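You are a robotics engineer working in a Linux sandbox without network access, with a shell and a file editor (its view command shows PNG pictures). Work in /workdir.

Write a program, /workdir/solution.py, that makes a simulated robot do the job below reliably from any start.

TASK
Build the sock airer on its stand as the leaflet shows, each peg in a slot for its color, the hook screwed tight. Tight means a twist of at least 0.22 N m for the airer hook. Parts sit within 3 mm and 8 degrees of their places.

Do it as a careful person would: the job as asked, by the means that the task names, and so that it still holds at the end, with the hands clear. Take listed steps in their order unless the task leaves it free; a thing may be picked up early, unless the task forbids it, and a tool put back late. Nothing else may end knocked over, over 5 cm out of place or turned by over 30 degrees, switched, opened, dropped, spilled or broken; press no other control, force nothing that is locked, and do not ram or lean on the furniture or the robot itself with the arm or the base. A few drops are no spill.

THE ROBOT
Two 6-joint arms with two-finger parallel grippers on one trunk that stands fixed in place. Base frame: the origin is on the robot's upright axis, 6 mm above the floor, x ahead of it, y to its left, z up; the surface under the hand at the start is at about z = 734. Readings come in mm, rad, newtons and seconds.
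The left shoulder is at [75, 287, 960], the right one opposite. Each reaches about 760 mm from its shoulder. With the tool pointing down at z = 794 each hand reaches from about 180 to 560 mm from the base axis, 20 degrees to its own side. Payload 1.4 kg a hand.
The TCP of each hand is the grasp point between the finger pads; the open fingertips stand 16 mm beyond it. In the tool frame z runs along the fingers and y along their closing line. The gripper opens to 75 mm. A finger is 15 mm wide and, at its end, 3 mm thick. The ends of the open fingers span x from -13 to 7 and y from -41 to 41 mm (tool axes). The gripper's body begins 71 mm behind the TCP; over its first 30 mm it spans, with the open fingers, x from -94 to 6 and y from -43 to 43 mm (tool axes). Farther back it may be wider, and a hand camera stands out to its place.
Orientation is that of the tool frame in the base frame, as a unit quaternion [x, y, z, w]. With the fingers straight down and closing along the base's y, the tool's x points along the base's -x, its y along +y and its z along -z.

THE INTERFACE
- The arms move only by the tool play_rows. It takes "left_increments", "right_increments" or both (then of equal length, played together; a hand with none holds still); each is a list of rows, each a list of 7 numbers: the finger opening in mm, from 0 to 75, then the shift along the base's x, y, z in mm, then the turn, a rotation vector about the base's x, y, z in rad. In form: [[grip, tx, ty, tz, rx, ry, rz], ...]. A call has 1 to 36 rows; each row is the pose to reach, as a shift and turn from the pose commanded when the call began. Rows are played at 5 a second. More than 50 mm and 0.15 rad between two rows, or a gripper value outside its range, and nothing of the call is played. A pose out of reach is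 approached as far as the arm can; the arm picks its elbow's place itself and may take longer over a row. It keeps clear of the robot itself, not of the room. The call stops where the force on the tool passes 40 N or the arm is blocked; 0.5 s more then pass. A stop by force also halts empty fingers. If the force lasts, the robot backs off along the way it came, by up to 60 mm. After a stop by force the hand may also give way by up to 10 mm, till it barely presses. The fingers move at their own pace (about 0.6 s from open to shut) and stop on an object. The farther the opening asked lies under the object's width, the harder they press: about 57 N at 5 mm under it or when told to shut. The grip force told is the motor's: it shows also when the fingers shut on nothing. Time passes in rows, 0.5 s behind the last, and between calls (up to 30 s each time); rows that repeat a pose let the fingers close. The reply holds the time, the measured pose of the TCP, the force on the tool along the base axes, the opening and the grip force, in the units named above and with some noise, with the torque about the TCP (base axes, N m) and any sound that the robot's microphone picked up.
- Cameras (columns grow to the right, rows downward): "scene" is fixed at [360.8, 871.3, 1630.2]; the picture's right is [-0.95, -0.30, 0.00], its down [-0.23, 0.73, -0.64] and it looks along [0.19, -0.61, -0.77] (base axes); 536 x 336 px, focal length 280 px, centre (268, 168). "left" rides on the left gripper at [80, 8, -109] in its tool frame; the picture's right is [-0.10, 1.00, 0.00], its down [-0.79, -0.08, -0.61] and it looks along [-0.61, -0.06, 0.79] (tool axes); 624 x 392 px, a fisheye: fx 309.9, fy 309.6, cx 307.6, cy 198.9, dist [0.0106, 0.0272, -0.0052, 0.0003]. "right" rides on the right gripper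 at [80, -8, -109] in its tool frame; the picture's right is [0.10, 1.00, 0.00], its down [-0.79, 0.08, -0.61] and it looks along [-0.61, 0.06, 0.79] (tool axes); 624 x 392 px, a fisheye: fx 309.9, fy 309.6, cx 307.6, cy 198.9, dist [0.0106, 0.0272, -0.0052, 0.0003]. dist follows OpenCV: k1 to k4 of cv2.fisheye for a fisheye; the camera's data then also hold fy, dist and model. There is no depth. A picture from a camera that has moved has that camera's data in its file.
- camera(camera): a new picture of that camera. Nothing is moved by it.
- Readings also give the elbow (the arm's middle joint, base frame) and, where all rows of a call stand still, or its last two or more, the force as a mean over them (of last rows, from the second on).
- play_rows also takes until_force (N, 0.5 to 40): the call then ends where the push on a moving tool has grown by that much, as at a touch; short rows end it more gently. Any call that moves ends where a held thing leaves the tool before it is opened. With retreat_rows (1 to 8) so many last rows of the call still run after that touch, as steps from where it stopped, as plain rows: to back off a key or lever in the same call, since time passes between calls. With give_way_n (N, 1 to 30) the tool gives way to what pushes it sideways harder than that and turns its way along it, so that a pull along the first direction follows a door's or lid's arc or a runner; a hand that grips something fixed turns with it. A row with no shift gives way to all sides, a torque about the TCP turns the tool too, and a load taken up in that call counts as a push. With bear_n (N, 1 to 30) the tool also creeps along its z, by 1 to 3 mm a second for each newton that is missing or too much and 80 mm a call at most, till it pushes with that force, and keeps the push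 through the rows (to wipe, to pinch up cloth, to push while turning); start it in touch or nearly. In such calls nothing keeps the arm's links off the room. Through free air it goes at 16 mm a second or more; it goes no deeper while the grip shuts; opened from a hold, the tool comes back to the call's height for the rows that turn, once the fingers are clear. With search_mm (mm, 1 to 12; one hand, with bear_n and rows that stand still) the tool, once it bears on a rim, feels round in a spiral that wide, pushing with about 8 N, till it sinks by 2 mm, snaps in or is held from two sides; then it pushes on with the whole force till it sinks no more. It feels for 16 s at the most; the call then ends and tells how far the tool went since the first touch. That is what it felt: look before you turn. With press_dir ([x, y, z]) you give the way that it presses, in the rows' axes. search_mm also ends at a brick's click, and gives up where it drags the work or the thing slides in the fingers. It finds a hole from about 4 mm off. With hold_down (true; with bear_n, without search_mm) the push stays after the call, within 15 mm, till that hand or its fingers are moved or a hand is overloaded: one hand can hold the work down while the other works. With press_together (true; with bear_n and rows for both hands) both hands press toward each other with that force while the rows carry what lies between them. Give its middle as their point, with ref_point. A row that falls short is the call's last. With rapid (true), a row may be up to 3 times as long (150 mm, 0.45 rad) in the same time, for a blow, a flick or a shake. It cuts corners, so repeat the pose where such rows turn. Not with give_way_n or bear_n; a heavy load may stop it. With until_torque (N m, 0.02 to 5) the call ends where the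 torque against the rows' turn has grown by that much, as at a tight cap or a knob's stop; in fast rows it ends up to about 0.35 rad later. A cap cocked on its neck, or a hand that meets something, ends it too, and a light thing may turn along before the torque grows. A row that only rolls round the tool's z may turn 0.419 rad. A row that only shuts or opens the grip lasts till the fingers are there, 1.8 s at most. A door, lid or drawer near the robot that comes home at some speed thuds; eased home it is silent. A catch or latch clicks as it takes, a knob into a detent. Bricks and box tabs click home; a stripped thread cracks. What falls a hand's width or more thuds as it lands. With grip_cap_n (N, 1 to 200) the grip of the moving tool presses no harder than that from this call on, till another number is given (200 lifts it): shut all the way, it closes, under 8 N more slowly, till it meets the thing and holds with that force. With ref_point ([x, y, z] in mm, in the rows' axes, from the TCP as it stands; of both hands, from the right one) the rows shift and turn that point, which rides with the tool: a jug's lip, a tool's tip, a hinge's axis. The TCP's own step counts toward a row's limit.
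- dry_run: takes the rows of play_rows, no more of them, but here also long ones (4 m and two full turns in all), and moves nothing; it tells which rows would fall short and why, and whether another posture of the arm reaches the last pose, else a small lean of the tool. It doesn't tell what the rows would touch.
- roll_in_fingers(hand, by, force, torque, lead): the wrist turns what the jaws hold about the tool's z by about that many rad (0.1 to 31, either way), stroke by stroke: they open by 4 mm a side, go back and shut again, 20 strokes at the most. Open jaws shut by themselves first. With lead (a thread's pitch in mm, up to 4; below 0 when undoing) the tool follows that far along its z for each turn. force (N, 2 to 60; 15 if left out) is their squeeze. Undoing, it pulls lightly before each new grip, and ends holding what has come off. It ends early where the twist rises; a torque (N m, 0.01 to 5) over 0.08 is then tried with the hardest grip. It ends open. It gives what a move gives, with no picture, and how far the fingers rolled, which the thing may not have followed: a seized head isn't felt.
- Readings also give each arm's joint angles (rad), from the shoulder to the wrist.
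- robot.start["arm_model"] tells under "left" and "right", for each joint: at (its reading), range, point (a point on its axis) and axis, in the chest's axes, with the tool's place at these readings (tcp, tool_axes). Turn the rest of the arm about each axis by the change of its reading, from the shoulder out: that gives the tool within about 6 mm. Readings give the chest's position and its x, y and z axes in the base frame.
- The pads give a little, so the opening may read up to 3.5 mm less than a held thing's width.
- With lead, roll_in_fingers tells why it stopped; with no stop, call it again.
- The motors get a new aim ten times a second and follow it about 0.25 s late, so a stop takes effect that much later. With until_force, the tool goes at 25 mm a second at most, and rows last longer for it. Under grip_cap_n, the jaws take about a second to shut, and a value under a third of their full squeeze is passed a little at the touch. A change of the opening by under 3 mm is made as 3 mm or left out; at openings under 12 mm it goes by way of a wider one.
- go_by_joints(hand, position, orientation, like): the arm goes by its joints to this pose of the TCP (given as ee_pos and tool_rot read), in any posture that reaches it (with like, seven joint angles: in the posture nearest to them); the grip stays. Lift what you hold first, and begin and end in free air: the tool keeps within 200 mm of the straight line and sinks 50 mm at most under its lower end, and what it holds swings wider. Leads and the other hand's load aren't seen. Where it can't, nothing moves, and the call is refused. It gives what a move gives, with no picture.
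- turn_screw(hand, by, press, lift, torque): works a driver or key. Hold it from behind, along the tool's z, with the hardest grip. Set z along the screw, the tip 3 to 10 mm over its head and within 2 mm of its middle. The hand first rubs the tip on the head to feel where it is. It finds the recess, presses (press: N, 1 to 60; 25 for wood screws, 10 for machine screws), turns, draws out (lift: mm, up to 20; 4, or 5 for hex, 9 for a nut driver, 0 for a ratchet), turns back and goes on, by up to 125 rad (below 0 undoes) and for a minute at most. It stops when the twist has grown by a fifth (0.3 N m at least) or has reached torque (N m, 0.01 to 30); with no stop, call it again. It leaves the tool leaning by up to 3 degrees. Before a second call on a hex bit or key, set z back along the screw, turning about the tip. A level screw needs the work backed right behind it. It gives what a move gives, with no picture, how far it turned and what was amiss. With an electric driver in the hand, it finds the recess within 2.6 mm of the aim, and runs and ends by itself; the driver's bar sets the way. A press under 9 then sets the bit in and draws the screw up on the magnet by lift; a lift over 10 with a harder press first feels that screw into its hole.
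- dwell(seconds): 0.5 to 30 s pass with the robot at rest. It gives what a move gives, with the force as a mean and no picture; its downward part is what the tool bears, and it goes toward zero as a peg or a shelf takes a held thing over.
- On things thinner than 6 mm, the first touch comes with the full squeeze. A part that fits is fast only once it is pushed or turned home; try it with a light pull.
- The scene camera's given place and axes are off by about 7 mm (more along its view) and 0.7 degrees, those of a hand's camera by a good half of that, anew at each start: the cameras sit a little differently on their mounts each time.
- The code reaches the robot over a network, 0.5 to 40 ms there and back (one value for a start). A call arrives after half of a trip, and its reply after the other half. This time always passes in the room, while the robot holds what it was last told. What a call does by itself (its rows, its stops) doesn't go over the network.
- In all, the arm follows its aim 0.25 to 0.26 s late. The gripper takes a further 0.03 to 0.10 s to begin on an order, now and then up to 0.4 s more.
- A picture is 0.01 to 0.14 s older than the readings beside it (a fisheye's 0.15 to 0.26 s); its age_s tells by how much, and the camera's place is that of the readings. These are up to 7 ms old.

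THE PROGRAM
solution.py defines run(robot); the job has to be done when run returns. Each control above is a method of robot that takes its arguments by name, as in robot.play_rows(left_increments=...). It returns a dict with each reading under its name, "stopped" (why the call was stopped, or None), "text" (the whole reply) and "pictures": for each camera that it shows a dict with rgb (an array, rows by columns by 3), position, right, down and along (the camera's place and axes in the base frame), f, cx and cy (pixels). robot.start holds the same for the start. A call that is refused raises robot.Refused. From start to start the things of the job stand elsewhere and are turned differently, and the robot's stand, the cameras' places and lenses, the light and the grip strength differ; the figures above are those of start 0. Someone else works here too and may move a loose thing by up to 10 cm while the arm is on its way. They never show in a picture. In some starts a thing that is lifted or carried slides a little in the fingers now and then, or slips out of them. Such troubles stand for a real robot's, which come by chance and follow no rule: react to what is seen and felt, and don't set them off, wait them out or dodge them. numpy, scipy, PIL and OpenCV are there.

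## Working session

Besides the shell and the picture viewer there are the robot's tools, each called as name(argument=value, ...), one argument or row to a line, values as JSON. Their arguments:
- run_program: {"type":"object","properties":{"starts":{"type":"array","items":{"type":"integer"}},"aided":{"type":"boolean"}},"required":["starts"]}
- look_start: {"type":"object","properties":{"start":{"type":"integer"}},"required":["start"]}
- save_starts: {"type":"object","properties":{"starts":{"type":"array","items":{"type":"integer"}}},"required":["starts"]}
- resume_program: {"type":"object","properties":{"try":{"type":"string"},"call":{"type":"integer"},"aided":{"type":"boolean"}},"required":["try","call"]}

Start 0 reads:
time_s: 0.0
left_ee_pos: [255.5, 94.4, 1015.2]
left_tool_rot: [0.002, 1.0, -0.004, -0.001]
left_ft_force: [-0.4, 1.2, -0.4]
left_ft_torque: [-0.02, -0.02, 0.01]
left_finger_gap: 75.2
left_finger_force: 0.1
left_joint angles: [0.705, 0.171, 0.0, 1.501, 1.466, 1.564, 0.703]
left_elbow: [108.9, 257.8, 1220.2]
right_ee_pos: [333.3, -216.4, 992.1]
right_tool_rot: [0.001, 1.0, 0.006, 0.009]
right_ft_force: [0.9, 0.2, -0.9]
right_ft_torque: [-0.01, 0.01, 0.02]
right_finger_gap: 75.2
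right_finger_force: 0.2
right_joint angles: [0.253, 0.195, 0.0, 1.56, 1.367, 1.562, 0.255]
right_elbow: [129.0, -282.0, 1219.0]
chest position: [-0.1, -0.0, 960.0]
chest axes: [[1.0, 0.0, 0.0], [0.0, 1.0, 0.0], [0.0, 0.0, 1.0]]
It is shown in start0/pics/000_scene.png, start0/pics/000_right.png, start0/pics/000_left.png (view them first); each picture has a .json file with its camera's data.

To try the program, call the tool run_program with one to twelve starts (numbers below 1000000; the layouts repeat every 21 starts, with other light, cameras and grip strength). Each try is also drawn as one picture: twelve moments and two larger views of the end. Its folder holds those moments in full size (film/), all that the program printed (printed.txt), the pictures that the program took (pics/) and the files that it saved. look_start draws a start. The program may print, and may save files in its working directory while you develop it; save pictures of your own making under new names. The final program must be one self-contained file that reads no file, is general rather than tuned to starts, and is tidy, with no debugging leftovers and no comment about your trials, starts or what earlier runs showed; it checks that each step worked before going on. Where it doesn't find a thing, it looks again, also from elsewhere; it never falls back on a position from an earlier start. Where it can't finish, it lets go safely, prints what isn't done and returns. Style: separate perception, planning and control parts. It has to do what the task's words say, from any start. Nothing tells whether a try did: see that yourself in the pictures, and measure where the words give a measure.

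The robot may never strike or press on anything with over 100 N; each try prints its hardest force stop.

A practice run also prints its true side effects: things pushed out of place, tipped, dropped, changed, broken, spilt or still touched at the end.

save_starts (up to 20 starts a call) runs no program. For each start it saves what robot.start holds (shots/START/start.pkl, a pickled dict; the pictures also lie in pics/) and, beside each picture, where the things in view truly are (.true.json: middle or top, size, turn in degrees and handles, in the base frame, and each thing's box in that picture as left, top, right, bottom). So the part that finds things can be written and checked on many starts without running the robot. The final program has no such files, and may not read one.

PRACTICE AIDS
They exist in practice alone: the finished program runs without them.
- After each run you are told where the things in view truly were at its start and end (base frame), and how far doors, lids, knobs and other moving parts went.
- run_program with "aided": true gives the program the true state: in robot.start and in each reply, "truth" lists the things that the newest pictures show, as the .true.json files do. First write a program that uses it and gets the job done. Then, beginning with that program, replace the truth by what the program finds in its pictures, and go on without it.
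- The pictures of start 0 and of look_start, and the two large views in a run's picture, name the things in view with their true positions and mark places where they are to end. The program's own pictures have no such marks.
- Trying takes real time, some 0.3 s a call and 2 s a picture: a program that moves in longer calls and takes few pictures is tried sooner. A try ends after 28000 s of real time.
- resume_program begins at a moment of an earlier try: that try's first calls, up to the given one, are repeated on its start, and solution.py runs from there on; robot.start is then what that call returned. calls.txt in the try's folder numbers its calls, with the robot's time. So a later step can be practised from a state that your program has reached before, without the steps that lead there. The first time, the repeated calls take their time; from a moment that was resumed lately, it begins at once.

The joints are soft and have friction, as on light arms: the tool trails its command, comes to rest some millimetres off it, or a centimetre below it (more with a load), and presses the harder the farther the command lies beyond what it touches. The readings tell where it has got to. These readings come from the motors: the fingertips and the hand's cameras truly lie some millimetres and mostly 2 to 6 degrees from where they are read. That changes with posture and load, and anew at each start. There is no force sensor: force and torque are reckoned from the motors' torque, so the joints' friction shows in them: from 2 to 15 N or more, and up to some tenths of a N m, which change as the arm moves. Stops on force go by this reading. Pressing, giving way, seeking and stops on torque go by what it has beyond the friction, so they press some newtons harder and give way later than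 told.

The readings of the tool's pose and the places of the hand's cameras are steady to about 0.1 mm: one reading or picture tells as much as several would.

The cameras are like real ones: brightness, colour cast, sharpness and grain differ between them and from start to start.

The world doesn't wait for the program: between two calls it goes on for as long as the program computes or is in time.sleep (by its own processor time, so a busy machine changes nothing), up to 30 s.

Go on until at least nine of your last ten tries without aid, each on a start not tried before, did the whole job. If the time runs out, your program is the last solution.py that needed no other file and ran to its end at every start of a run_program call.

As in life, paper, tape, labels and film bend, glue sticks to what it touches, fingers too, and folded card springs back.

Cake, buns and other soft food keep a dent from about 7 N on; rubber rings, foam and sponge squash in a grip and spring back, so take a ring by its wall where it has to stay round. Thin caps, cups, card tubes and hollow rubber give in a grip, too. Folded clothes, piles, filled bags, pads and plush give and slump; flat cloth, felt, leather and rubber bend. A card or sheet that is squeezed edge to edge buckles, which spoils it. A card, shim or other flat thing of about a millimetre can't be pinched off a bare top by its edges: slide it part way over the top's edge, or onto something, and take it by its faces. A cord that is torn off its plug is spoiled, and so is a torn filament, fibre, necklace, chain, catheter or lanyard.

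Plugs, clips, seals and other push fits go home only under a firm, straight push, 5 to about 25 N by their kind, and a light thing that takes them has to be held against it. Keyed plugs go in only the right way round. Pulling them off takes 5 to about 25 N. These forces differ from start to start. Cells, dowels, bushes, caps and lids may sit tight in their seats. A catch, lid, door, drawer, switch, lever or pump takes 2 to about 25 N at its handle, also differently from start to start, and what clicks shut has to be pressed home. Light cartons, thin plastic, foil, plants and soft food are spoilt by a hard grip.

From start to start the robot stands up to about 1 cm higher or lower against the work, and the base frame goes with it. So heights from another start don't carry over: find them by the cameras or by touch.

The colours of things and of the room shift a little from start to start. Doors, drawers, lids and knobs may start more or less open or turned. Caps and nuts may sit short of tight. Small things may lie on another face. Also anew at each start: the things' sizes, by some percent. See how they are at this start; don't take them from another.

```bash
cd /workdir; ls -laR . | head -50; cat start0/pics/*.json; nproc; free -g; python3 -c "import cv2, scipy, numpy; print(cv2.__version__, scipy.__version__, numpy.__version__)"; pip list 2>/dev/null
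```

```text
.:
total 16
drwxr-xr-x  4 agent agent 4096 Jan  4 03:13 .
drwxr-xr-x 22 root  root  4096 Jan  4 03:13 ..
drwxr-xr-x  2 agent agent 4096 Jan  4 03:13 pics
drwxr-xr-x  3 agent agent 4096 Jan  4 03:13 start0

./pics:
total 8
drwxr-xr-x 2 agent agent 4096 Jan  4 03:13 .
drwxr-xr-x 4 agent agent 4096 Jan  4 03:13 ..

./start0:
total 12
drwxr-xr-x 3 agent agent 4096 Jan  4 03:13 .
drwxr-xr-x 4 agent agent 4096 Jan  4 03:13 ..
drwxr-xr-x 2 agent agent 4096 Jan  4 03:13 pics

./start0/pics:
total 1036
drwxr-xr-x 2 agent agent   4096 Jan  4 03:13 .
drwxr-xr-x 3 agent agent   4096 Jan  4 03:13 ..
-rw-r--r-- 1 agent agent    272 Jan  1  1970 000_left.json
-rw-r--r-- 1 agent agent 368104 Jan  1  1970 000_left.png
-rw-r--r-- 1 agent agent    272 Jan  1  1970 000_right.json
-rw-r--r-- 1 agent agent 396693 Jan  1  1970 000_right.png
-rw-r--r-- 1 agent agent    197 Jan  1  1970 000_scene.json
-rw-r--r-- 1 agent agent 270851 Jan  1  1970 000_scene.png
{"position": [175.7, 103.5, 1123.5], "right": [0.1016, 0.9948, -0.01], "down": [0.7877, -0.0743, 0.6116], "along": [0.6077, -0.0701, -0.7911], "f": 309.9, "cx": 307.6, "cy": 198.9, "fy": 309.6, "dist": [0.0106, 0.0272, -0.0052, 0.0003], "model": "fisheye", "age_s": 0.206}{"position": [250.7, -224.7, 1098.8], "right": [-0.0947, 0.9954, 0.0098], "down": [0.7764, 0.0677, 0.6266], "along": [0.6232, 0.067, -0.7793], "f": 309.9, "cx": 307.6, "cy": 198.9, "fy": 309.6, "dist": [0.0106, 0.0272, -0.0052, 0.0003], "model": "fisheye", "age_s": 0.213}{"position": [360.8, 871.3, 1630.2], "right": [-0.9529, -0.3031, 0.0], "down": [-0.2335, 0.7341, -0.6377], "along": [0.1933, -0.6077, -0.7703], "f": 279.5, "cx": 268.0, "cy": 168.0, "age_s": 0.061}2
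               total        used        free      shared  buff/cache   available
Mem:               3           0           3           0           0           3
Swap:              0           0           0
4.12.0 1.16.1 2.3.5
```

View /workdir/start0/pics/000_scene.png

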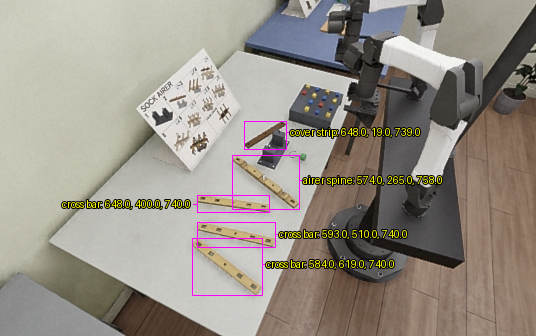

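View /workdir/start0/pics/000_right.png

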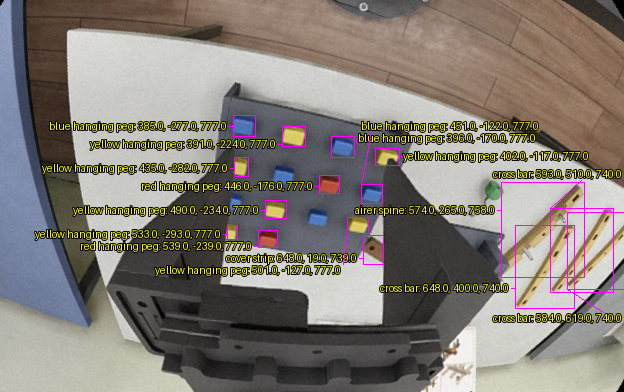

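View /workdir/start0/pics/000_left.png

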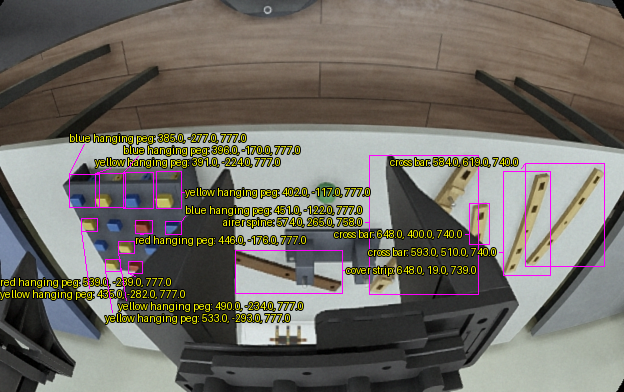

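save_starts(
  starts=[0,1,2,3,4,5,6,7,8,9,10,11,12,13,14,15,16,17,18,19],
)

```text
shots/0: start.pkl, pics/000_scene.true.json, pics/000_right.true.json, pics/000_left.true.json
shots/1: start.pkl, pics/000_scene.true.json, pics/000_right.true.json, pics/000_left.true.json
shots/2: start.pkl, pics/000_scene.true.json, pics/000_right.true.json, pics/000_left.true.json
shots/3: start.pkl, pics/000_scene.true.json, pics/000_right.true.json, pics/000_left.true.json
shots/4: start.pkl, pics/000_scene.true.json, pics/000_right.true.json, pics/000_left.true.json
shots/5: start.pkl, pics/000_scene.true.json, pics/000_right.true.json, pics/000_left.true.json
shots/6: start.pkl, pics/000_scene.true.json, pics/000_right.true.json, pics/000_left.true.json
shots/7: start.pkl, pics/000_scene.true.json, pics/000_right.true.json, pics/000_left.true.json
shots/8: start.pkl, pics/000_scene.true.json, pics/000_right.true.json, pics/000_left.true.json
shots/9: start.pkl, pics/000_scene.true.json, pics/000_right.true.json, pics/000_left.true.json
shots/10: start.pkl, pics/000_scene.true.json, pics/000_right.true.json, pics/000_left.true.json
shots/11: start.pkl, pics/000_scene.true.json, pics/000_right.true.json, pics/000_left.true.json
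shots/12: start.pkl, pics/000_scene.true.json, pics/000_right.true.json, pics/000_left.true.json
shots/13: start.pkl, pics/000_scene.true.json, pics/000_right.true.json, pics/000_left.true.json
shots/14: start.pkl, pics/000_scene.true.json, pics/000_right.true.json, pics/000_left.true.json
shots/15: start.pkl, pics/000_scene.true.json, pics/000_right.true.json, pics/000_left.true.json
shots/16: start.pkl, pics/000_scene.true.json, pics/000_right.true.json, pics/000_left.true.json
shots/17: start.pkl, pics/000_scene.true.json, pics/000_right.true.json, pics/000_left.true.json
shots/18: start.pkl, pics/000_scene.true.json, pics/000_right.true.json, pics/000_left.true.json
shots/19: start.pkl, pics/000_scene.true.json, pics/000_right.true.json, pics/000_left.true.json
```

look_start(
  start=1,
)

```text
time_s: 0.0
left_ee_pos: [271.5, 38.5, 989.7]
left_tool_rot: [0.001, 1.0, -0.002, 0.005]
left_ft_force: [0.0, -0.1, 0.1]
left_ft_torque: [0.0, 0.04, 0.02]
left_finger_gap: 74.9
left_finger_force: 0.1
left_joint angles: [0.799, 0.358, 0.0, 1.361, 1.414, 1.576, 0.798]
left_elbow: [138.0, 218.9, 1207.2]
right_ee_pos: [227.3, -499.4, 988.3]
right_tool_rot: [0.003, 1.0, -0.01, 0.001]
right_ft_force: [0.5, 0.1, 0.3]
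right_ft_torque: [0.02, -0.05, 0.0]
right_finger_gap: 74.9
right_finger_force: 0.0
right_joint angles: [-0.75, 0.056, 0.0, 1.735, 1.335, 1.585, -0.744]
right_elbow: [85.1, -324.1, 1224.0]
chest position: [-0.0, -0.2, 960.0]
chest axes: [[1.0, 0.0001, 0.0], [-0.0001, 1.0, 0.0], [0.0, 0.0, 1.0]]
pictures: runs/002_start1/pics/000_scene.png, runs/002_start1/pics/000_right.png, runs/002_start1/pics/000_left.png
```

```bash
cd /workdir; ls -R shots/0 runs | head -40; for f in shots/0/pics/*.true.json; do echo $f; cat $f; echo; done; python3 -c "
import pickle
d=pickle.load(open('shots/0/start.pkl','rb'))
for k,v in d.items():
    if k=='pictures':
        for c,p in v.items(): print(c,{a:(b if a!='rgb' else b.shape) for a,b in p.items()})
    else: print(k,repr(v))
"
```

```text
runs:
002_start1

runs/002_start1:
pics

runs/002_start1/pics:
000_left.json
000_left.png
000_right.json
000_right.png
000_scene.json
000_scene.png

shots/0:
pics
start.pkl

shots/0/pics:
000_left.json
000_left.png
000_left.true.json
000_right.json
000_right.png
000_right.true.json
000_scene.json
000_scene.png
000_scene.true.json
shots/0/pics/000_left.true.json
{"time_s": 0.0, "things": [{"name": "airer spine", "centre": [574.0, 265.0, 758.0], "size": [334.0, 28.0, 47.0], "yaw": -25.0, "tilt": 0, "foot_top_z": [734.0, 781.0], "box": [369, 155, 478, 294]}, {"name": "cross bar", "centre": [584.0, 619.0, 740.0], "size": [268.0, 28.0, 12.0], "yaw": -18.0, "tilt": 0, "foot_top_z": [734.0, 746.0], "box": [525, 163, 604, 266]}, {"name": "cross bar", "centre": [648.0, 400.0, 740.0], "size": [268.0, 28.0, 12.0], "yaw": 9.0, "tilt": 0, "foot_top_z": [734.0, 746.0], "box": [469, 203, 489, 244]}, {"name": "cross bar", "centre": [593.0, 510.0, 740.0], "size": [268.0, 28.0, 12.0], "yaw": 5.0, "tilt": 0, "foot_top_z":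 [734.0, 746.0], "box": [503, 171, 550, 275]}, {"name": "cover strip", "centre": [648.0, 19.0, 739.0], "size": [227.0, 28.0, 10.0], "yaw": -120.0, "tilt": 0, "foot_top_z": [734.0, 744.0], "box": [235, 250, 342, 293]}, {"name": "red hanging peg", "centre": [539.0, -239.0, 777.0], "size": [22.0, 16.0, 74.0], "yaw": -96.0, "tilt": 0, "foot_top_z": [740.0, 814.0], "box": [128, 261, 142, 273]}, {"name": "red hanging peg", "centre": [446.0, -176.0, 777.0], "size": [22.0, 16.0, 74.0], "yaw": -96.0, "tilt": 0, "foot_top_z": [740.0, 814.0], "box": [135, 220, 152, 233]}, {"name": "yellow hanging peg", "centre": [402.0, -117.0, 777.0], "size": [22.0, 16.0, 74.0], "yaw": -96.0, "tilt": 0, "foot_top_z": [740.0, 814.0], "box": [156, 171, 181, 208]}, {"name": "yellow hanging peg", "centre": [391.0, -224.0, 777.0], "size": [22.0, 16.0, 74.0], "yaw": -96.0, "tilt": 0, "foot_top_z": [740.0, 814.0], "box": [95, 173, 125, 207]}, {"name": "yellow hanging peg", "centre": [435.0, -282.0, 777.0], "size": [22.0, 16.0, 74.0], "yaw": -96.0, "tilt": 0, "foot_top_z": [740.0, 814.0], "box": [81, 218, 97, 231]}, {"name": "yellow hanging peg", "centre": [501.0, -127.0, 777.0], "size": [22.0, 16.0, 74.0], "yaw": -96.0, "tilt": 0, "foot_top_z": [740.0, 814.0]}, {"name": "yellow hanging peg", "centre": [490.0, -234.0, 777.0], "size": [22.0, 16.0, 74.0], "yaw": -96.0, "tilt": 0, "foot_top_z": [740.0, 814.0], "box": [118, 241, 134, 253]}, {"name": "yellow hanging peg", "centre": [533.0, -293.0, 777.0], "size": [22.0, 16.0, 74.0], "yaw": -96.0, "tilt": 0, "foot_top_z": [740.0, 814.0], "box": [105, 259, 120, 271]}, {"name": "blue hanging peg", "centre": [396.0, -170.0, 777.0], "size": [22.0, 16.0, 74.0], "yaw": -96.0, "tilt": 0, "foot_top_z": [740.0, 814.0], "box": [123, 172, 153, 208]}, {"name": "blue hanging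 peg", "centre": [385.0, -277.0, 777.0], "size": [22.0, 16.0, 74.0], "yaw": -96.0, "tilt": 0, "foot_top_z": [740.0, 814.0], "box": [69, 174, 99, 207]}, {"name": "blue hanging peg", "centre": [451.0, -122.0, 777.0], "size": [22.0, 16.0, 74.0], "yaw": -96.0, "tilt": 0, "foot_top_z": [740.0, 814.0], "box": [165, 221, 181, 234]}]}
shots/0/pics/000_right.true.json
{"time_s": 0.0, "things": [{"name": "airer spine", "centre": [574.0, 265.0, 758.0], "size": [334.0, 28.0, 47.0], "yaw": -25.0, "tilt": 0, "foot_top_z": [734.0, 781.0], "box": [501, 182, 584, 277]}, {"name": "cross bar", "centre": [584.0, 619.0, 740.0], "size": [268.0, 28.0, 12.0], "yaw": -18.0, "tilt": 0, "foot_top_z": [734.0, 746.0], "box": [567, 212, 640, 289]}, {"name": "cross bar", "centre": [648.0, 400.0, 740.0], "size": [268.0, 28.0, 12.0], "yaw": 9.0, "tilt": 0, "foot_top_z": [734.0, 746.0], "box": [515, 225, 574, 308]}, {"name": "cross bar", "centre": [593.0, 510.0, 740.0], "size": [268.0, 28.0, 12.0], "yaw": 5.0, "tilt": 0, "foot_top_z": [734.0, 746.0], "box": [550, 208, 613, 292]}, {"name": "cover strip", "centre": [648.0, 19.0, 739.0], "size": [227.0, 28.0, 10.0], "yaw": -120.0, "tilt": 0, "foot_top_z": [734.0, 744.0], "box": [363, 235, 383, 264]}, {"name": "red hanging peg", "centre": [539.0, -239.0, 777.0], "size": [22.0, 16.0, 74.0], "yaw": -96.0, "tilt": 0, "foot_top_z": [740.0, 814.0], "box": [258, 230, 277, 247]}, {"name": "red hanging peg", "centre": [446.0, -176.0, 777.0], "size": [22.0, 16.0, 74.0], "yaw": -96.0, "tilt": 0, "foot_top_z": [740.0, 814.0], "box": [319, 175, 339, 193]}, {"name": "yellow hanging peg", "centre": [402.0, -117.0, 777.0], "size": [22.0, 16.0, 74.0], "yaw": -96.0, "tilt": 0, "foot_top_z": [740.0, 814.0], "box": [375, 148, 399, 165]}, {"name": "yellow hanging peg", "centre":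 [391.0, -224.0, 777.0], "size": [22.0, 16.0, 74.0], "yaw": -96.0, "tilt": 0, "foot_top_z": [740.0, 814.0], "box": [282, 126, 305, 146]}, {"name": "yellow hanging peg", "centre": [435.0, -282.0, 777.0], "size": [22.0, 16.0, 74.0], "yaw": -96.0, "tilt": 0, "foot_top_z": [740.0, 814.0], "box": [234, 157, 248, 176]}, {"name": "yellow hanging peg", "centre": [501.0, -127.0, 777.0], "size": [22.0, 16.0, 74.0], "yaw": -96.0, "tilt": 0, "foot_top_z": [740.0, 814.0], "box": [347, 217, 368, 233]}, {"name": "yellow hanging peg", "centre": [490.0, -234.0, 777.0], "size": [22.0, 16.0, 74.0], "yaw": -96.0, "tilt": 0, "foot_top_z": [740.0, 814.0], "box": [265, 200, 286, 218]}, {"name": "yellow hanging peg", "centre": [533.0, -293.0, 777.0], "size": [22.0, 16.0, 74.0], "yaw": -96.0, "tilt": 0, "foot_top_z": [740.0, 814.0], "box": [227, 225, 237, 239]}, {"name": "blue hanging peg", "centre": [396.0, -170.0, 777.0], "size": [22.0, 16.0, 74.0], "yaw": -96.0, "tilt": 0, "foot_top_z": [740.0, 814.0], "box": [331, 136, 354, 157]}, {"name": "blue hanging peg", "centre": [385.0, -277.0, 777.0], "size": [22.0, 16.0, 74.0], "yaw": -96.0, "tilt": 0, "foot_top_z": [740.0, 814.0], "box": [233, 115, 255, 136]}, {"name": "blue hanging peg", "centre": [451.0, -122.0, 777.0], "size": [22.0, 16.0, 74.0], "yaw": -96.0, "tilt": 0, "foot_top_z": [740.0, 814.0], "box": [361, 184, 382, 203]}]}
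shots/0/pics/000_scene.true.json
{"time_s": 0.0, "things": [{"name": "airer spine", "centre": [574.0, 265.0, 758.0], "size": [334.0, 28.0, 47.0], "yaw": -25.0, "tilt": 0, "foot_top_z": [734.0, 781.0], "box": [232, 155, 299, 209]}, {"name": "cross bar", "centre": [584.0, 619.0, 740.0], "size": [268.0, 28.0, 12.0], "yaw": -18.0, "tilt": 0, "foot_top_z": [734.0, 746.0], "box": [192, 238, 262, 295]}, {"name": "cross bar", "centre": [648.0, 400.0, 740.0], "size": [268.0, 28.0, 12.0], "yaw": 9.0, "tilt": 0, "foot_top_z": [734.0, 746.0], "box": [197, 195, 269, 212]}, {"name": "cross bar", "centre": [593.0, 510.0, 740.0], "size": [268.0, 28.0, 12.0], "yaw": 5.0, "tilt": 0, "foot_top_z": [734.0, 746.0], "box": [197, 222, 275, 247]}, {"name": "cover strip", "centre": [648.0, 19.0, 739.0], "size": [227.0, 28.0, 10.0], "yaw": -120.0, "tilt": 0, "foot_top_z": [734.0, 744.0], "box": [244, 121, 286, 149]}, {"name": "red hanging peg", "centre": [539.0, -239.0, 777.0], "size": [22.0, 16.0, 74.0], "yaw": -96.0, "tilt": 0, "foot_top_z": [740.0, 814.0]}, {"name": "red hanging peg", "centre": [446.0, -176.0, 777.0], "size": [22.0, 16.0, 74.0], "yaw": -96.0, "tilt": 0, "foot_top_z": [740.0, 814.0]}, {"name": "yellow hanging peg", "centre": [402.0, -117.0, 777.0], "size": [22.0, 16.0, 74.0], "yaw": -96.0, "tilt": 0, "foot_top_z": [740.0, 814.0]}, {"name": "yellow hanging peg", "centre": [391.0, -224.0, 777.0], "size": [22.0, 16.0, 74.0], "yaw": -96.0, "tilt": 0, "foot_top_z": [740.0, 814.0]}, {"name": "yellow hanging peg", "centre": [435.0, -282.0, 777.0], "size": [22.0, 16.0, 74.0], "yaw": -96.0, "tilt": 0, "foot_top_z": [740.0, 814.0]}, {"name": "yellow hanging peg", "centre": [501.0, -127.0, 777.0], "size": [22.0, 16.0, 74.0], "yaw": -96.0, "tilt": 0, "foot_top_z": [740.0, 814.0]}, {"name":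 "yellow hanging peg", "centre": [490.0, -234.0, 777.0], "size": [22.0, 16.0, 74.0], "yaw": -96.0, "tilt": 0, "foot_top_z": [740.0, 814.0]}, {"name": "yellow hanging peg", "centre": [533.0, -293.0, 777.0], "size": [22.0, 16.0, 74.0], "yaw": -96.0, "tilt": 0, "foot_top_z": [740.0, 814.0]}, {"name": "blue hanging peg", "centre": [396.0, -170.0, 777.0], "size": [22.0, 16.0, 74.0], "yaw": -96.0, "tilt": 0, "foot_top_z": [740.0, 814.0]}, {"name": "blue hanging peg", "centre": [385.0, -277.0, 777.0], "size": [22.0, 16.0, 74.0], "yaw": -96.0, "tilt": 0, "foot_top_z": [740.0, 814.0]}, {"name": "blue hanging peg", "centre": [451.0, -122.0, 777.0], "size": [22.0, 16.0, 74.0], "yaw": -96.0, "tilt": 0, "foot_top_z": [740.0, 814.0]}]}
stopped None
text 'time_s: 0.0\nleft_ee_pos: [255.5, 94.4, 1015.2]\nleft_tool_rot: [0.002, 1.0, -0.004, -0.001]\nleft_ft_force: [-0.4, 1.2, -0.4]\nleft_ft_torque: [-0.02, -0.02, 0.01]\nleft_finger_gap: 75.2\nleft_finger_force: 0.1\nleft_joint angles: [0.705, 0.171, 0.0, 1.501, 1.466, 1.564, 0.703]\nleft_elbow: [108.9, 257.8, 1220.2]\nright_ee_pos: [333.3, -216.4, 992.1]\nright_tool_rot: [0.001, 1.0, 0.006, 0.009]\nright_ft_force: [0.9, 0.2, -0.9]\nright_ft_torque: [-0.01, 0.01, 0.02]\nright_finger_gap: 75.2\nright_finger_force: 0.2\nright_joint angles: [0.253, 0.195, 0.0, 1.56, 1.367, 1.562, 0.255]\nright_elbow: [129.0, -282.0, 1219.0]\nchest position: [-0.1, -0.0, 960.0]\nchest axes: [[1.0, 0.0, 0.0], [0.0, 1.0, 0.0], [0.0, 0.0, 1.0]]'
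time_s 0.0
left_ee_pos [255.5, 94.4, 1015.2]
left_tool_rot [0.002, 1.0, -0.004, -0.001]
left_ft_force [-0.4, 1.2, -0.4]
left_ft_torque [-0.02, -0.02, 0.01]
left_finger_gap 75.2
left_finger_force 0.1
left_joint angles [0.705, 0.171, 0.0, 1.501, 1.466, 1.564, 0.703]
left_elbow [108.9, 257.8, 1220.2]
right_ee_pos [333.3, -216.4, 992.1]
right_tool_rot [0.001, 1.0, 0.006, 0.009]
right_ft_force [0.9, 0.2, -0.9]
right_ft_torque [-0.01, 0.01, 0.02]
right_finger_gap 75.2
right_finger_force 0.2
right_joint angles [0.253, 0.195, 0.0, 1.56, 1.367, 1.562, 0.255]
right_elbow [129.0, -282.0, 1219.0]
chest position [-0.1, -0.0, 960.0]
chest axes [[1.0, 0.0, 0.0], [0.0, 1.0, 0.0], [0.0, 0.0, 1.0]]
scene {'position': array([ 360.8,  871.3, 1630.2]), 'right': array([-0.9529, -0.3031,  0.    ]), 'down': array([-0.2335,  0.7341, -0.6377]), 'along': array([ 0.1933, -0.6077, -0.7703]), 'f': 279.5, 'cx': 268.0, 'cy': 168.0, 'age_s': 0.061, 'rgb': (336, 536, 3)}
right {'position': array([ 250.7, -224.7, 1098.8]), 'right': array([-0.0947,  0.9954,  0.0098]), 'down': array([0.7764, 0.0677, 0.6266]), 'along': array([ 0.6232,  0.067 , -0.7793]), 'f': 309.9, 'cx': 307.6, 'cy': 198.9, 'fy': 309.6, 'dist': array([ 0.0106,  0.0272, -0.0052,  0.0003]), 'model': 'fisheye', 'age_s': 0.213, 'rgb': (392, 624, 3)}
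left {'position': array([ 175.7,  103.5, 1123.5]), 'right': array([ 0.1016,  0.9948, -0.01  ]), 'down': array([ 0.7877, -0.0743,  0.6116]), 'along': array([ 0.6077, -0.0701, -0.7911]), 'f': 309.9, 'cx': 307.6, 'cy': 198.9, 'fy': 309.6, 'dist': array([ 0.0106,  0.0272, -0.0052,  0.0003]), 'model': 'fisheye', 'age_s': 0.206, 'rgb': (392, 624, 3)}
arm_model {'left': {'at': [0.70581, 0.17034, 0.0, 1.50098, 1.46538, 1.56329, 0.70267], 'range': [[-2.58309, 3.01942], [-1.53589, 2.05949], [0.0, 0.0], [0.03491, 3.05433], [-1.53589, 1.53589], [0.03491, 3.10669], [-2.05949, 2.05949]], 'point': [[60.0, 300.0, -40.9], [75.2, 287.0, 0.0], [75.2, 287.0, 0.0], [109.3, 258.0, 260.2], [299.4, 96.0, 295.3], [329.7, 70.1, 221.5], [299.6, 95.4, 186.0]], 'axis': [[0.0, 0.0, -1.0], [0.6487, 0.7611, 0.0], [0.0, 0.0, 0.0], [0.6487, 0.7611, 0.0], [0.6487, 0.7611, 0.0], [0.7611, -0.6487, 0.0048], [0.0012, 0.0088, 1.0]], 'slides': [False, False, False, False, False, False, False], 'tcp': [255.4, 94.4, 55.0], 'tool_axes': [[-1.0, 0.0031, 0.0011], [0.0031, 1.0, -0.0088], [-0.0012, -0.0088, -1.0]]}, 'right': {'at': [0.25307, 0.19513, 0.0, 1.5598, 1.36589, 1.56294, 0.25499], 'range': [[-2.58309, 3.01942], [-1.53589, 2.05949], [0.0, 0.0], [0.03491, 3.05433], [-1.53589, 1.53589], [0.03491, 3.10669], [-2.05949, 2.05949]], 'point': [[60.0, -300.0, -40.9], [79.4, -295.0, 0.0], [79.4, -295.0, 0.0], [128.9, -282.2, 259.0], [372.7, -219.1, 273.1], [412.5, -208.8, 200.0], [374.9, -218.3, 163.9]], 'axis': [[0.0, 0.0, 1.0], [-0.2504, 0.9681, 0.0], [0.0, 0.0, 0.0], [-0.2504, 0.9681, 0.0], [-0.2504, 0.9681, 0.0], [-0.9679, -0.2503, -0.0208], [0.0182, 0.0128, -0.9998]], 'slides': [False, False, False, False, False, False, False], 'tcp': [333.3, -216.5, 32.1], 'tool_axes': [[-0.9998, 0.002, -0.0182], [0.0018, 0.9999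, 0.0129], [0.0182, 0.0128, -0.9998]]}}
```

View /workdir/runs/002_start1/pics/000_scene.png

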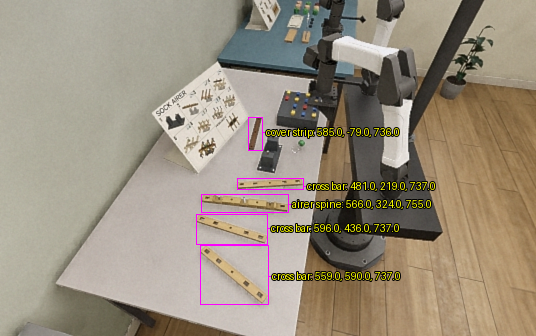

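```bash
cd /workdir; mkdir -p v; cat > mont.py <<'E'
import sys, cv2, numpy as np
def mont(files, out, cols, scale=1.0, crop=None):
    ims=[]
    for f in files:
        im=cv2.imread(f) if isinstance(f,str) else f
        if crop: im=im[crop[1]:crop[3],crop[0]:crop[2]]
        im=cv2.resize(im,None,fx=scale,fy=scale,interpolation=cv2.INTER_CUBIC if scale>1 else cv2.INTER_AREA)
        if isinstance(f,str): cv2.putText(im,'/'.join(f.split('/')[-3:]).replace('/pics/',' ')[:-4],(3,12),0,0.4,(0,255,255),1)
        ims.append(im)
    h=max(i.shape[0] for i in ims); w=max(i.shape[1] for i in ims)
    rows=(len(ims)+cols-1)//cols
    M=np.zeros((rows*h,cols*w,3),np.uint8)
    for k,i in enumerate(ims):
        M[k//cols*h:k//cols*h+i.shape[0],k%cols*w:k%cols*w+i.shape[1]]=i
    cv2.imwrite(out,M)
if __name__=='__main__':
    a=sys.argv
    crop=None if a[4]=='-' else [int(x) for x in a[4].split(',')]
    mont(a[5:],a[1],int(a[2]),float(a[3]),crop)
E
python3 mont.py v/a.png 1 5 120,30,380,230 shots/0/pics/000_scene.png
python3 mont.py v/b.png 4 1.2 60,20,400,320 $(for i in $(seq 0 11); do echo shots/$i/pics/000_scene.png; done)
python3 - <<'E'
import json
for s in range(20):
    seen={}
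    for c in ['scene','left','right']:
        for t in json.load(open(f'shots/{s}/pics/000_{c}.true.json'))['things']:
            seen[(t['name'],tuple(t['centre']))]=t
    print('start',s)
    n={}
    for t in seen.values():
        if 'peg' in t['name']:
            n.setdefault(t['name'],[]).append(t); continue
        print('   ',t['name'],t['centre'],t['size'],t['yaw'],t['tilt'],t['foot_top_z'],{k:v for k,v in t.items() if k not in('name','centre','size','yaw','tilt','foot_top_z','box')})
    allp=[t for v in n.values() for t in v]
    if allp:
        import numpy as np
        print('   ',{k:len(v) for k,v in n.items()},np.mean([t['centre'] for t in allp],0).round(),allp[0]['size'],set(t['yaw'] for t in allp))
E
```

```text
start 0
    airer spine [574.0, 265.0, 758.0] [334.0, 28.0, 47.0] -25.0 0 [734.0, 781.0] {}
    cross bar [584.0, 619.0, 740.0] [268.0, 28.0, 12.0] -18.0 0 [734.0, 746.0] {}
    cross bar [648.0, 400.0, 740.0] [268.0, 28.0, 12.0] 9.0 0 [734.0, 746.0] {}
    cross bar [593.0, 510.0, 740.0] [268.0, 28.0, 12.0] 5.0 0 [734.0, 746.0] {}
    cover strip [648.0, 19.0, 739.0] [227.0, 28.0, 10.0] -120.0 0 [734.0, 744.0] {}
    {'red hanging peg': 2, 'yellow hanging peg': 6, 'blue hanging peg': 3} [ 452. -206.  777.] [22.0, 16.0, 74.0] {-96.0}
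start 1
    airer spine [566.0, 324.0, 755.0] [331.0, 28.0, 46.0] -1.0 0 [731.0, 778.0] {}
    cross bar [481.0, 219.0, 737.0] [266.0, 28.0, 12.0] 11.0 0 [732.0, 743.0] {}
    cross bar [559.0, 590.0, 737.0] [266.0, 28.0, 12.0] -30.0 0 [732.0, 743.0] {}
    cross bar [596.0, 436.0, 737.0] [266.0, 28.0, 12.0] 168.0 0 [732.0, 743.0] {}
    cover strip [585.0, -79.0, 736.0] [225.0, 28.0, 10.0] 89.0 0 [731.0, 741.0] {}
    {'red hanging peg': 2, 'yellow hanging peg': 6, 'blue hanging peg': 3} [ 365. -243.  774.] [22.0, 16.0, 73.0] {-96.0}
start 2
    airer spine [392.0, 339.0, 757.0] [321.0, 27.0, 45.0] -15.0 0 [735.0, 780.0] {}
    cross bar [425.0, 442.0, 741.0] [258.0, 27.0, 11.0] 0.0 0 [735.0, 746.0] {}
    cross bar [531.0, 505.0, 741.0] [258.0, 27.0, 11.0] -174.0 0 [735.0, 746.0] {}
    cross bar [502.0, 675.0, 741.0] [258.0, 27.0, 11.0] 33.0 0 [735.0, 746.0] {}
    cover strip [736.0, -73.0, 740.0] [218.0, 27.0, 10.0] 8.0 0 [735.0, 745.0] {}
    {'red hanging peg': 2, 'yellow hanging peg': 6, 'blue hanging peg': 3} [ 356. -175.  776.] [21.0, 15.0, 71.0] {-87.0}
start 3
    airer spine [178.0, 646.0, 766.0] [338.0, 28.0, 47.0] -173.0 0 [742.0, 790.0] {}
    cross bar [42.0, 712.0, 749.0] [272.0, 28.0, 12.0] 43.0 0 [743.0, 755.0] {}
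    cross bar [-3.0, 787.0, 749.0] [272.0, 28.0, 12.0] 50.0 0 [743.0, 755.0] {}
    cover strip [493.0, 300.0, 748.0] [229.0, 28.0, 10.0] 125.0 0 [742.0, 753.0] {}
    {'red hanging peg': 2, 'yellow hanging peg': 6, 'blue hanging peg': 4} [388. 194. 786.] [22.0, 16.0, 74.0] {-48.0}
start 4
    airer spine [405.0, 313.0, 765.0] [364.0, 30.0, 51.0] -150.0 0 [739.0, 790.0] {}
    cross bar [380.0, 506.0, 746.0] [292.0, 30.0, 13.0] 176.0 0 [739.0, 752.0] {}
    cross bar [422.0, 670.0, 746.0] [292.0, 30.0, 13.0] 180.0 0 [739.0, 752.0] {}
    cross bar [348.0, 576.0, 746.0] [292.0, 30.0, 13.0] 6.0 0 [739.0, 752.0] {}
    cover strip [525.0, -213.0, 745.0] [247.0, 30.0, 11.0] 100.0 0 [739.0, 750.0] {}
    {'red hanging peg': 2, 'yellow hanging peg': 6, 'blue hanging peg': 3} [ 370. -167.  786.] [24.0, 17.0, 80.0] {-84.0}
start 5
    airer spine [483.0, 338.0, 764.0] [360.0, 30.0, 50.0] -19.0 0 [739.0, 789.0] {}
    cross bar [513.0, 459.0, 745.0] [290.0, 30.0, 13.0] 174.0 0 [739.0, 752.0] {}
    cross bar [516.0, 529.0, 745.0] [290.0, 30.0, 13.0] -6.0 0 [739.0, 752.0] {}
    cross bar [589.0, 662.0, 745.0] [290.0, 30.0, 13.0] -154.0 0 [739.0, 752.0] {}
    cover strip [736.0, -174.0, 744.0] [245.0, 30.0, 11.0] 127.0 0 [739.0, 750.0] {}
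    {'red hanging peg': 2, 'yellow hanging peg': 6, 'blue hanging peg': 3} [ 391. -161.  785.] [24.0, 17.0, 79.0] {-91.0}
start 6
    airer spine [469.0, 379.0, 770.0] [314.0, 26.0, 44.0] -173.0 0 [748.0, 792.0] {}
    cross bar [438.0, 463.0, 754.0] [252.0, 26.0, 11.0] -7.0 0 [748.0, 759.0] {}
    cross bar [596.0, 526.0, 754.0] [252.0, 26.0, 11.0] 168.0 0 [748.0, 759.0] {}
    cross bar [531.0, 620.0, 754.0] [252.0, 26.0, 11.0] 169.0 0 [748.0, 759.0] {}
    cover strip [684.0, -192.0, 753.0] [213.0, 26.0, 9.0] 17.0 0 [748.0, 757.0] {}
    {'red hanging peg': 2, 'yellow hanging peg': 6, 'blue hanging peg': 3} [ 362. -143.  788.] [21.0, 15.0, 69.0] {-95.0}
start 7
    airer spine [460.0, 252.0, 763.0] [322.0, 27.0, 45.0] 21.0 0 [740.0, 785.0] {}
    cross bar [453.0, 462.0, 746.0] [259.0, 27.0, 12.0] 7.0 0 [740.0, 752.0] {}
    cross bar [447.0, 518.0, 746.0] [259.0, 27.0, 12.0] 6.0 0 [740.0, 752.0] {}
    cross bar [372.0, 585.0, 746.0] [259.0, 27.0, 12.0] 6.0 0 [740.0, 752.0] {}
    cover strip [616.0, -83.0, 745.0] [219.0, 27.0, 10.0] 118.0 0 [740.0, 750.0] {}
    {'red hanging peg': 2, 'yellow hanging peg': 6, 'blue hanging peg': 3} [ 431. -186.  781.] [21.0, 15.0, 71.0] {-84.0}
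start 8
    airer spine [586.0, 422.0, 755.0] [311.0, 26.0, 43.0] 12.0 0 [733.0, 776.0] {}
    cross bar [503.0, 279.0, 739.0] [250.0, 26.0, 11.0] 13.0 0 [733.0, 744.0] {}
    cross bar [571.0, 523.0, 739.0] [250.0, 26.0, 11.0] -6.0 0 [733.0, 744.0] {}
    cross bar [638.0, 614.0, 739.0] [250.0, 26.0, 11.0] -164.0 0 [733.0, 744.0] {}
    cover strip [570.0, -211.0, 738.0] [211.0, 26.0, 9.0] -105.0 0 [733.0, 742.0] {}
    {'red hanging peg': 2, 'yellow hanging peg': 6, 'blue hanging peg': 3} [ 393. -154.  773.] [20.0, 15.0, 68.0] {-97.0}
start 9
    airer spine [621.0, 117.0, 768.0] [352.0, 29.0, 49.0] 111.0 0 [744.0, 793.0] {}
    cross bar [433.0, 367.0, 750.0] [283.0, 29.0, 13.0] 10.0 0 [744.0, 756.0] {}
    cross bar [516.0, 445.0, 750.0] [283.0, 29.0, 13.0] 0.0 0 [744.0, 756.0] {}
    cross bar [531.0, 587.0, 750.0] [283.0, 29.0, 13.0] 13.0 0 [744.0, 756.0] {}
    cover strip [666.0, -334.0, 749.0] [239.0, 29.0, 10.0] 26.0 0 [744.0, 754.0] {}
    {'red hanging peg': 2, 'yellow hanging peg': 6, 'blue hanging peg': 3} [ 374. -234.  789.] [23.0, 17.0, 78.0] {-92.0}
start 10
    airer spine [458.0, 428.0, 761.0] [317.0, 26.0, 44.0] 176.0 0 [739.0, 783.0] {}
    cross bar [506.0, 522.0, 744.0] [255.0, 26.0, 11.0] -16.0 0 [739.0, 750.0] {}
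    cross bar [418.0, 381.0, 744.0] [255.0, 26.0, 11.0] 176.0 0 [739.0, 750.0] {}
    cross bar [459.0, 666.0, 744.0] [255.0, 26.0, 11.0] -22.0 0 [739.0, 750.0] {}
    cover strip [625.0, -210.0, 743.0] [215.0, 26.0, 9.0] 84.0 0 [738.0, 748.0] {}
    {'red hanging peg': 2, 'yellow hanging peg': 6, 'blue hanging peg': 3} [ 368. -142.  779.] [21.0, 15.0, 70.0] {-93.0}
start 11
    airer spine [466.0, 274.0, 759.0] [315.0, 26.0, 44.0] -8.0 0 [737.0, 781.0] {}
    cross bar [343.0, 35.0, 743.0] [253.0, 26.0, 11.0] -116.0 0 [737.0, 748.0] {}
    cross bar [528.0, 367.0, 743.0] [253.0, 26.0, 11.0] 172.0 0 [737.0, 748.0] {}
    cross bar [658.0, 412.0, 743.0] [253.0, 26.0, 11.0] -10.0 0 [737.0, 748.0] {}
    cover strip [548.0, -249.0, 742.0] [214.0, 26.0, 9.0] -108.0 0 [737.0, 746.0] {}
    {'red hanging peg': 2, 'yellow hanging peg': 6, 'blue hanging peg': 3} [ 352. -281.  777.] [21.0, 15.0, 69.0] {-96.0}
start 12
    airer spine [479.0, 286.0, 754.0] [324.0, 27.0, 45.0] 43.0 0 [731.0, 777.0] {}
    cross bar [504.0, 443.0, 737.0] [260.0, 27.0, 12.0] 5.0 0 [731.0, 743.0] {}
    cross bar [562.0, 507.0, 737.0] [260.0, 27.0, 12.0] 1.0 0 [731.0, 743.0] {}
    cross bar [538.0, 595.0, 737.0] [260.0, 27.0, 12.0] -2.0 0 [731.0, 743.0] {}
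    cover strip [656.0, -176.0, 736.0] [220.0, 27.0, 10.0] -121.0 0 [731.0, 741.0] {}
    {'red hanging peg': 2, 'yellow hanging peg': 5, 'blue hanging peg': 4} [ 442. -193.  773.] [21.0, 15.0, 71.0] {-89.0}
start 13
    airer spine [567.0, 216.0, 753.0] [318.0, 27.0, 45.0] 14.0 0 [731.0, 775.0] {}
    cross bar [539.0, 317.0, 736.0] [256.0, 27.0, 11.0] -8.0 0 [731.0, 742.0] {}
    cross bar [568.0, 385.0, 736.0] [256.0, 27.0, 11.0] -2.0 0 [731.0, 742.0] {}
    cross bar [514.0, 457.0, 736.0] [256.0, 27.0, 11.0] -170.0 0 [731.0, 742.0] {}
    cover strip [429.0, 39.0, 735.0] [216.0, 27.0, 9.0] 65.0 0 [731.0, 740.0] {}
    {'red hanging peg': 2, 'yellow hanging peg': 6, 'blue hanging peg': 3} [ 461. -295.  771.] [21.0, 15.0, 70.0] {-92.0}
start 14
    airer spine [572.0, 232.0, 768.0] [345.0, 29.0, 48.0] -165.0 0 [743.0, 792.0] {}
    cross bar [573.0, 351.0, 750.0] [277.0, 29.0, 12.0] -8.0 0 [744.0, 756.0] {}
    cross bar [554.0, 486.0, 750.0] [277.0, 29.0, 12.0] -1.0 0 [744.0, 756.0] {}
    cross bar [660.0, 583.0, 750.0] [277.0, 29.0, 12.0] 170.0 0 [744.0, 756.0] {}
    cover strip [522.0, -463.0, 749.0] [234.0, 29.0, 10.0] -11.0 0 [743.0, 754.0] {}
    {'red hanging peg': 2, 'yellow hanging peg': 6, 'blue hanging peg': 3} [ 475. -243.  788.] [23.0, 16.0, 76.0] {-90.0}
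start 15
    airer spine [578.0, -7.0, 767.0] [315.0, 26.0, 44.0] 106.0 0 [745.0, 789.0] {}
    cross bar [389.0, 77.0, 751.0] [253.0, 26.0, 11.0] -101.0 0 [745.0, 757.0] {}
    cross bar [446.0, 391.0, 751.0] [253.0, 26.0, 11.0] -16.0 0 [745.0, 757.0] {}
    cross bar [492.0, 490.0, 751.0] [253.0, 26.0, 11.0] 178.0 0 [745.0, 757.0] {}
    cover strip [546.0, -287.0, 750.0] [214.0, 26.0, 9.0] 78.0 0 [745.0, 755.0] {}
    {'red hanging peg': 2, 'yellow hanging peg': 6, 'blue hanging peg': 3} [ 356. -279.  786.] [21.0, 15.0, 69.0] {-93.0}
start 16
    airer spine [576.0, 228.0, 768.0] [323.0, 27.0, 45.0] 175.0 0 [746.0, 791.0] {}
    cross bar [632.0, 325.0, 751.0] [260.0, 27.0, 12.0] -6.0 0 [746.0, 757.0] {}
    cross bar [596.0, 403.0, 751.0] [260.0, 27.0, 12.0] -2.0 0 [746.0, 757.0] {}
    cross bar [624.0, 557.0, 751.0] [260.0, 27.0, 12.0] -17.0 0 [746.0, 757.0] {}
    cover strip [643.0, -210.0, 751.0] [219.0, 27.0, 10.0] -99.0 0 [746.0, 755.0] {}
    {'red hanging peg': 2, 'yellow hanging peg': 6, 'blue hanging peg': 3} [ 461. -265.  787.] [21.0, 15.0, 71.0] {-95.0}
start 17
    airer spine [578.0, 288.0, 762.0] [332.0, 28.0, 46.0] -82.0 0 [738.0, 785.0] {}
    cross bar [370.0, 443.0, 744.0] [267.0, 28.0, 12.0] -1.0 0 [738.0, 750.0] {}
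    cross bar [473.0, 574.0, 744.0] [267.0, 28.0, 12.0] -155.0 0 [738.0, 750.0] {}
    cross bar [486.0, 693.0, 744.0] [267.0, 28.0, 12.0] -8.0 0 [738.0, 750.0] {}
    cover strip [601.0, -23.0, 743.0] [225.0, 28.0, 10.0] 140.0 0 [738.0, 748.0] {}
    {'red hanging peg': 2, 'yellow hanging peg': 6, 'blue hanging peg': 3} [377. -75. 781.] [22.0, 16.0, 73.0] {-86.0}
start 18
    airer spine [475.0, 361.0, 768.0] [340.0, 28.0, 48.0] -1.0 0 [744.0, 792.0] {}
    cross bar [475.0, 407.0, 750.0] [273.0, 28.0, 12.0] -2.0 0 [744.0, 756.0] {}
    cross bar [509.0, 489.0, 750.0] [273.0, 28.0, 12.0] -15.0 0 [744.0, 756.0] {}
    cross bar [496.0, 239.0, 750.0] [273.0, 28.0, 12.0] 23.0 0 [744.0, 756.0] {}
    cover strip [591.0, 26.0, 749.0] [231.0, 28.0, 10.0] -88.0 0 [744.0, 754.0] {}
    {'red hanging peg': 2, 'yellow hanging peg': 6, 'blue hanging peg': 3} [ 376. -214.  788.] [22.0, 16.0, 75.0] {-92.0}
start 19
    airer spine [526.0, 247.0, 767.0] [345.0, 29.0, 48.0] -8.0 0 [743.0, 791.0] {}
    cross bar [509.0, 332.0, 749.0] [277.0, 29.0, 12.0] 5.0 0 [743.0, 755.0] {}
    cross bar [565.0, 166.0, 749.0] [277.0, 29.0, 12.0] 178.0 0 [743.0, 755.0] {}
    cross bar [509.0, 486.0, 749.0] [277.0, 29.0, 12.0] -18.0 0 [743.0, 755.0] {}
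    cover strip [655.0, -293.0, 748.0] [234.0, 29.0, 10.0] 169.0 0 [743.0, 753.0] {}
    {'red hanging peg': 2, 'yellow hanging peg': 6, 'blue hanging peg': 3} [ 399. -306.  787.] [23.0, 16.0, 76.0] {-93.0}
```

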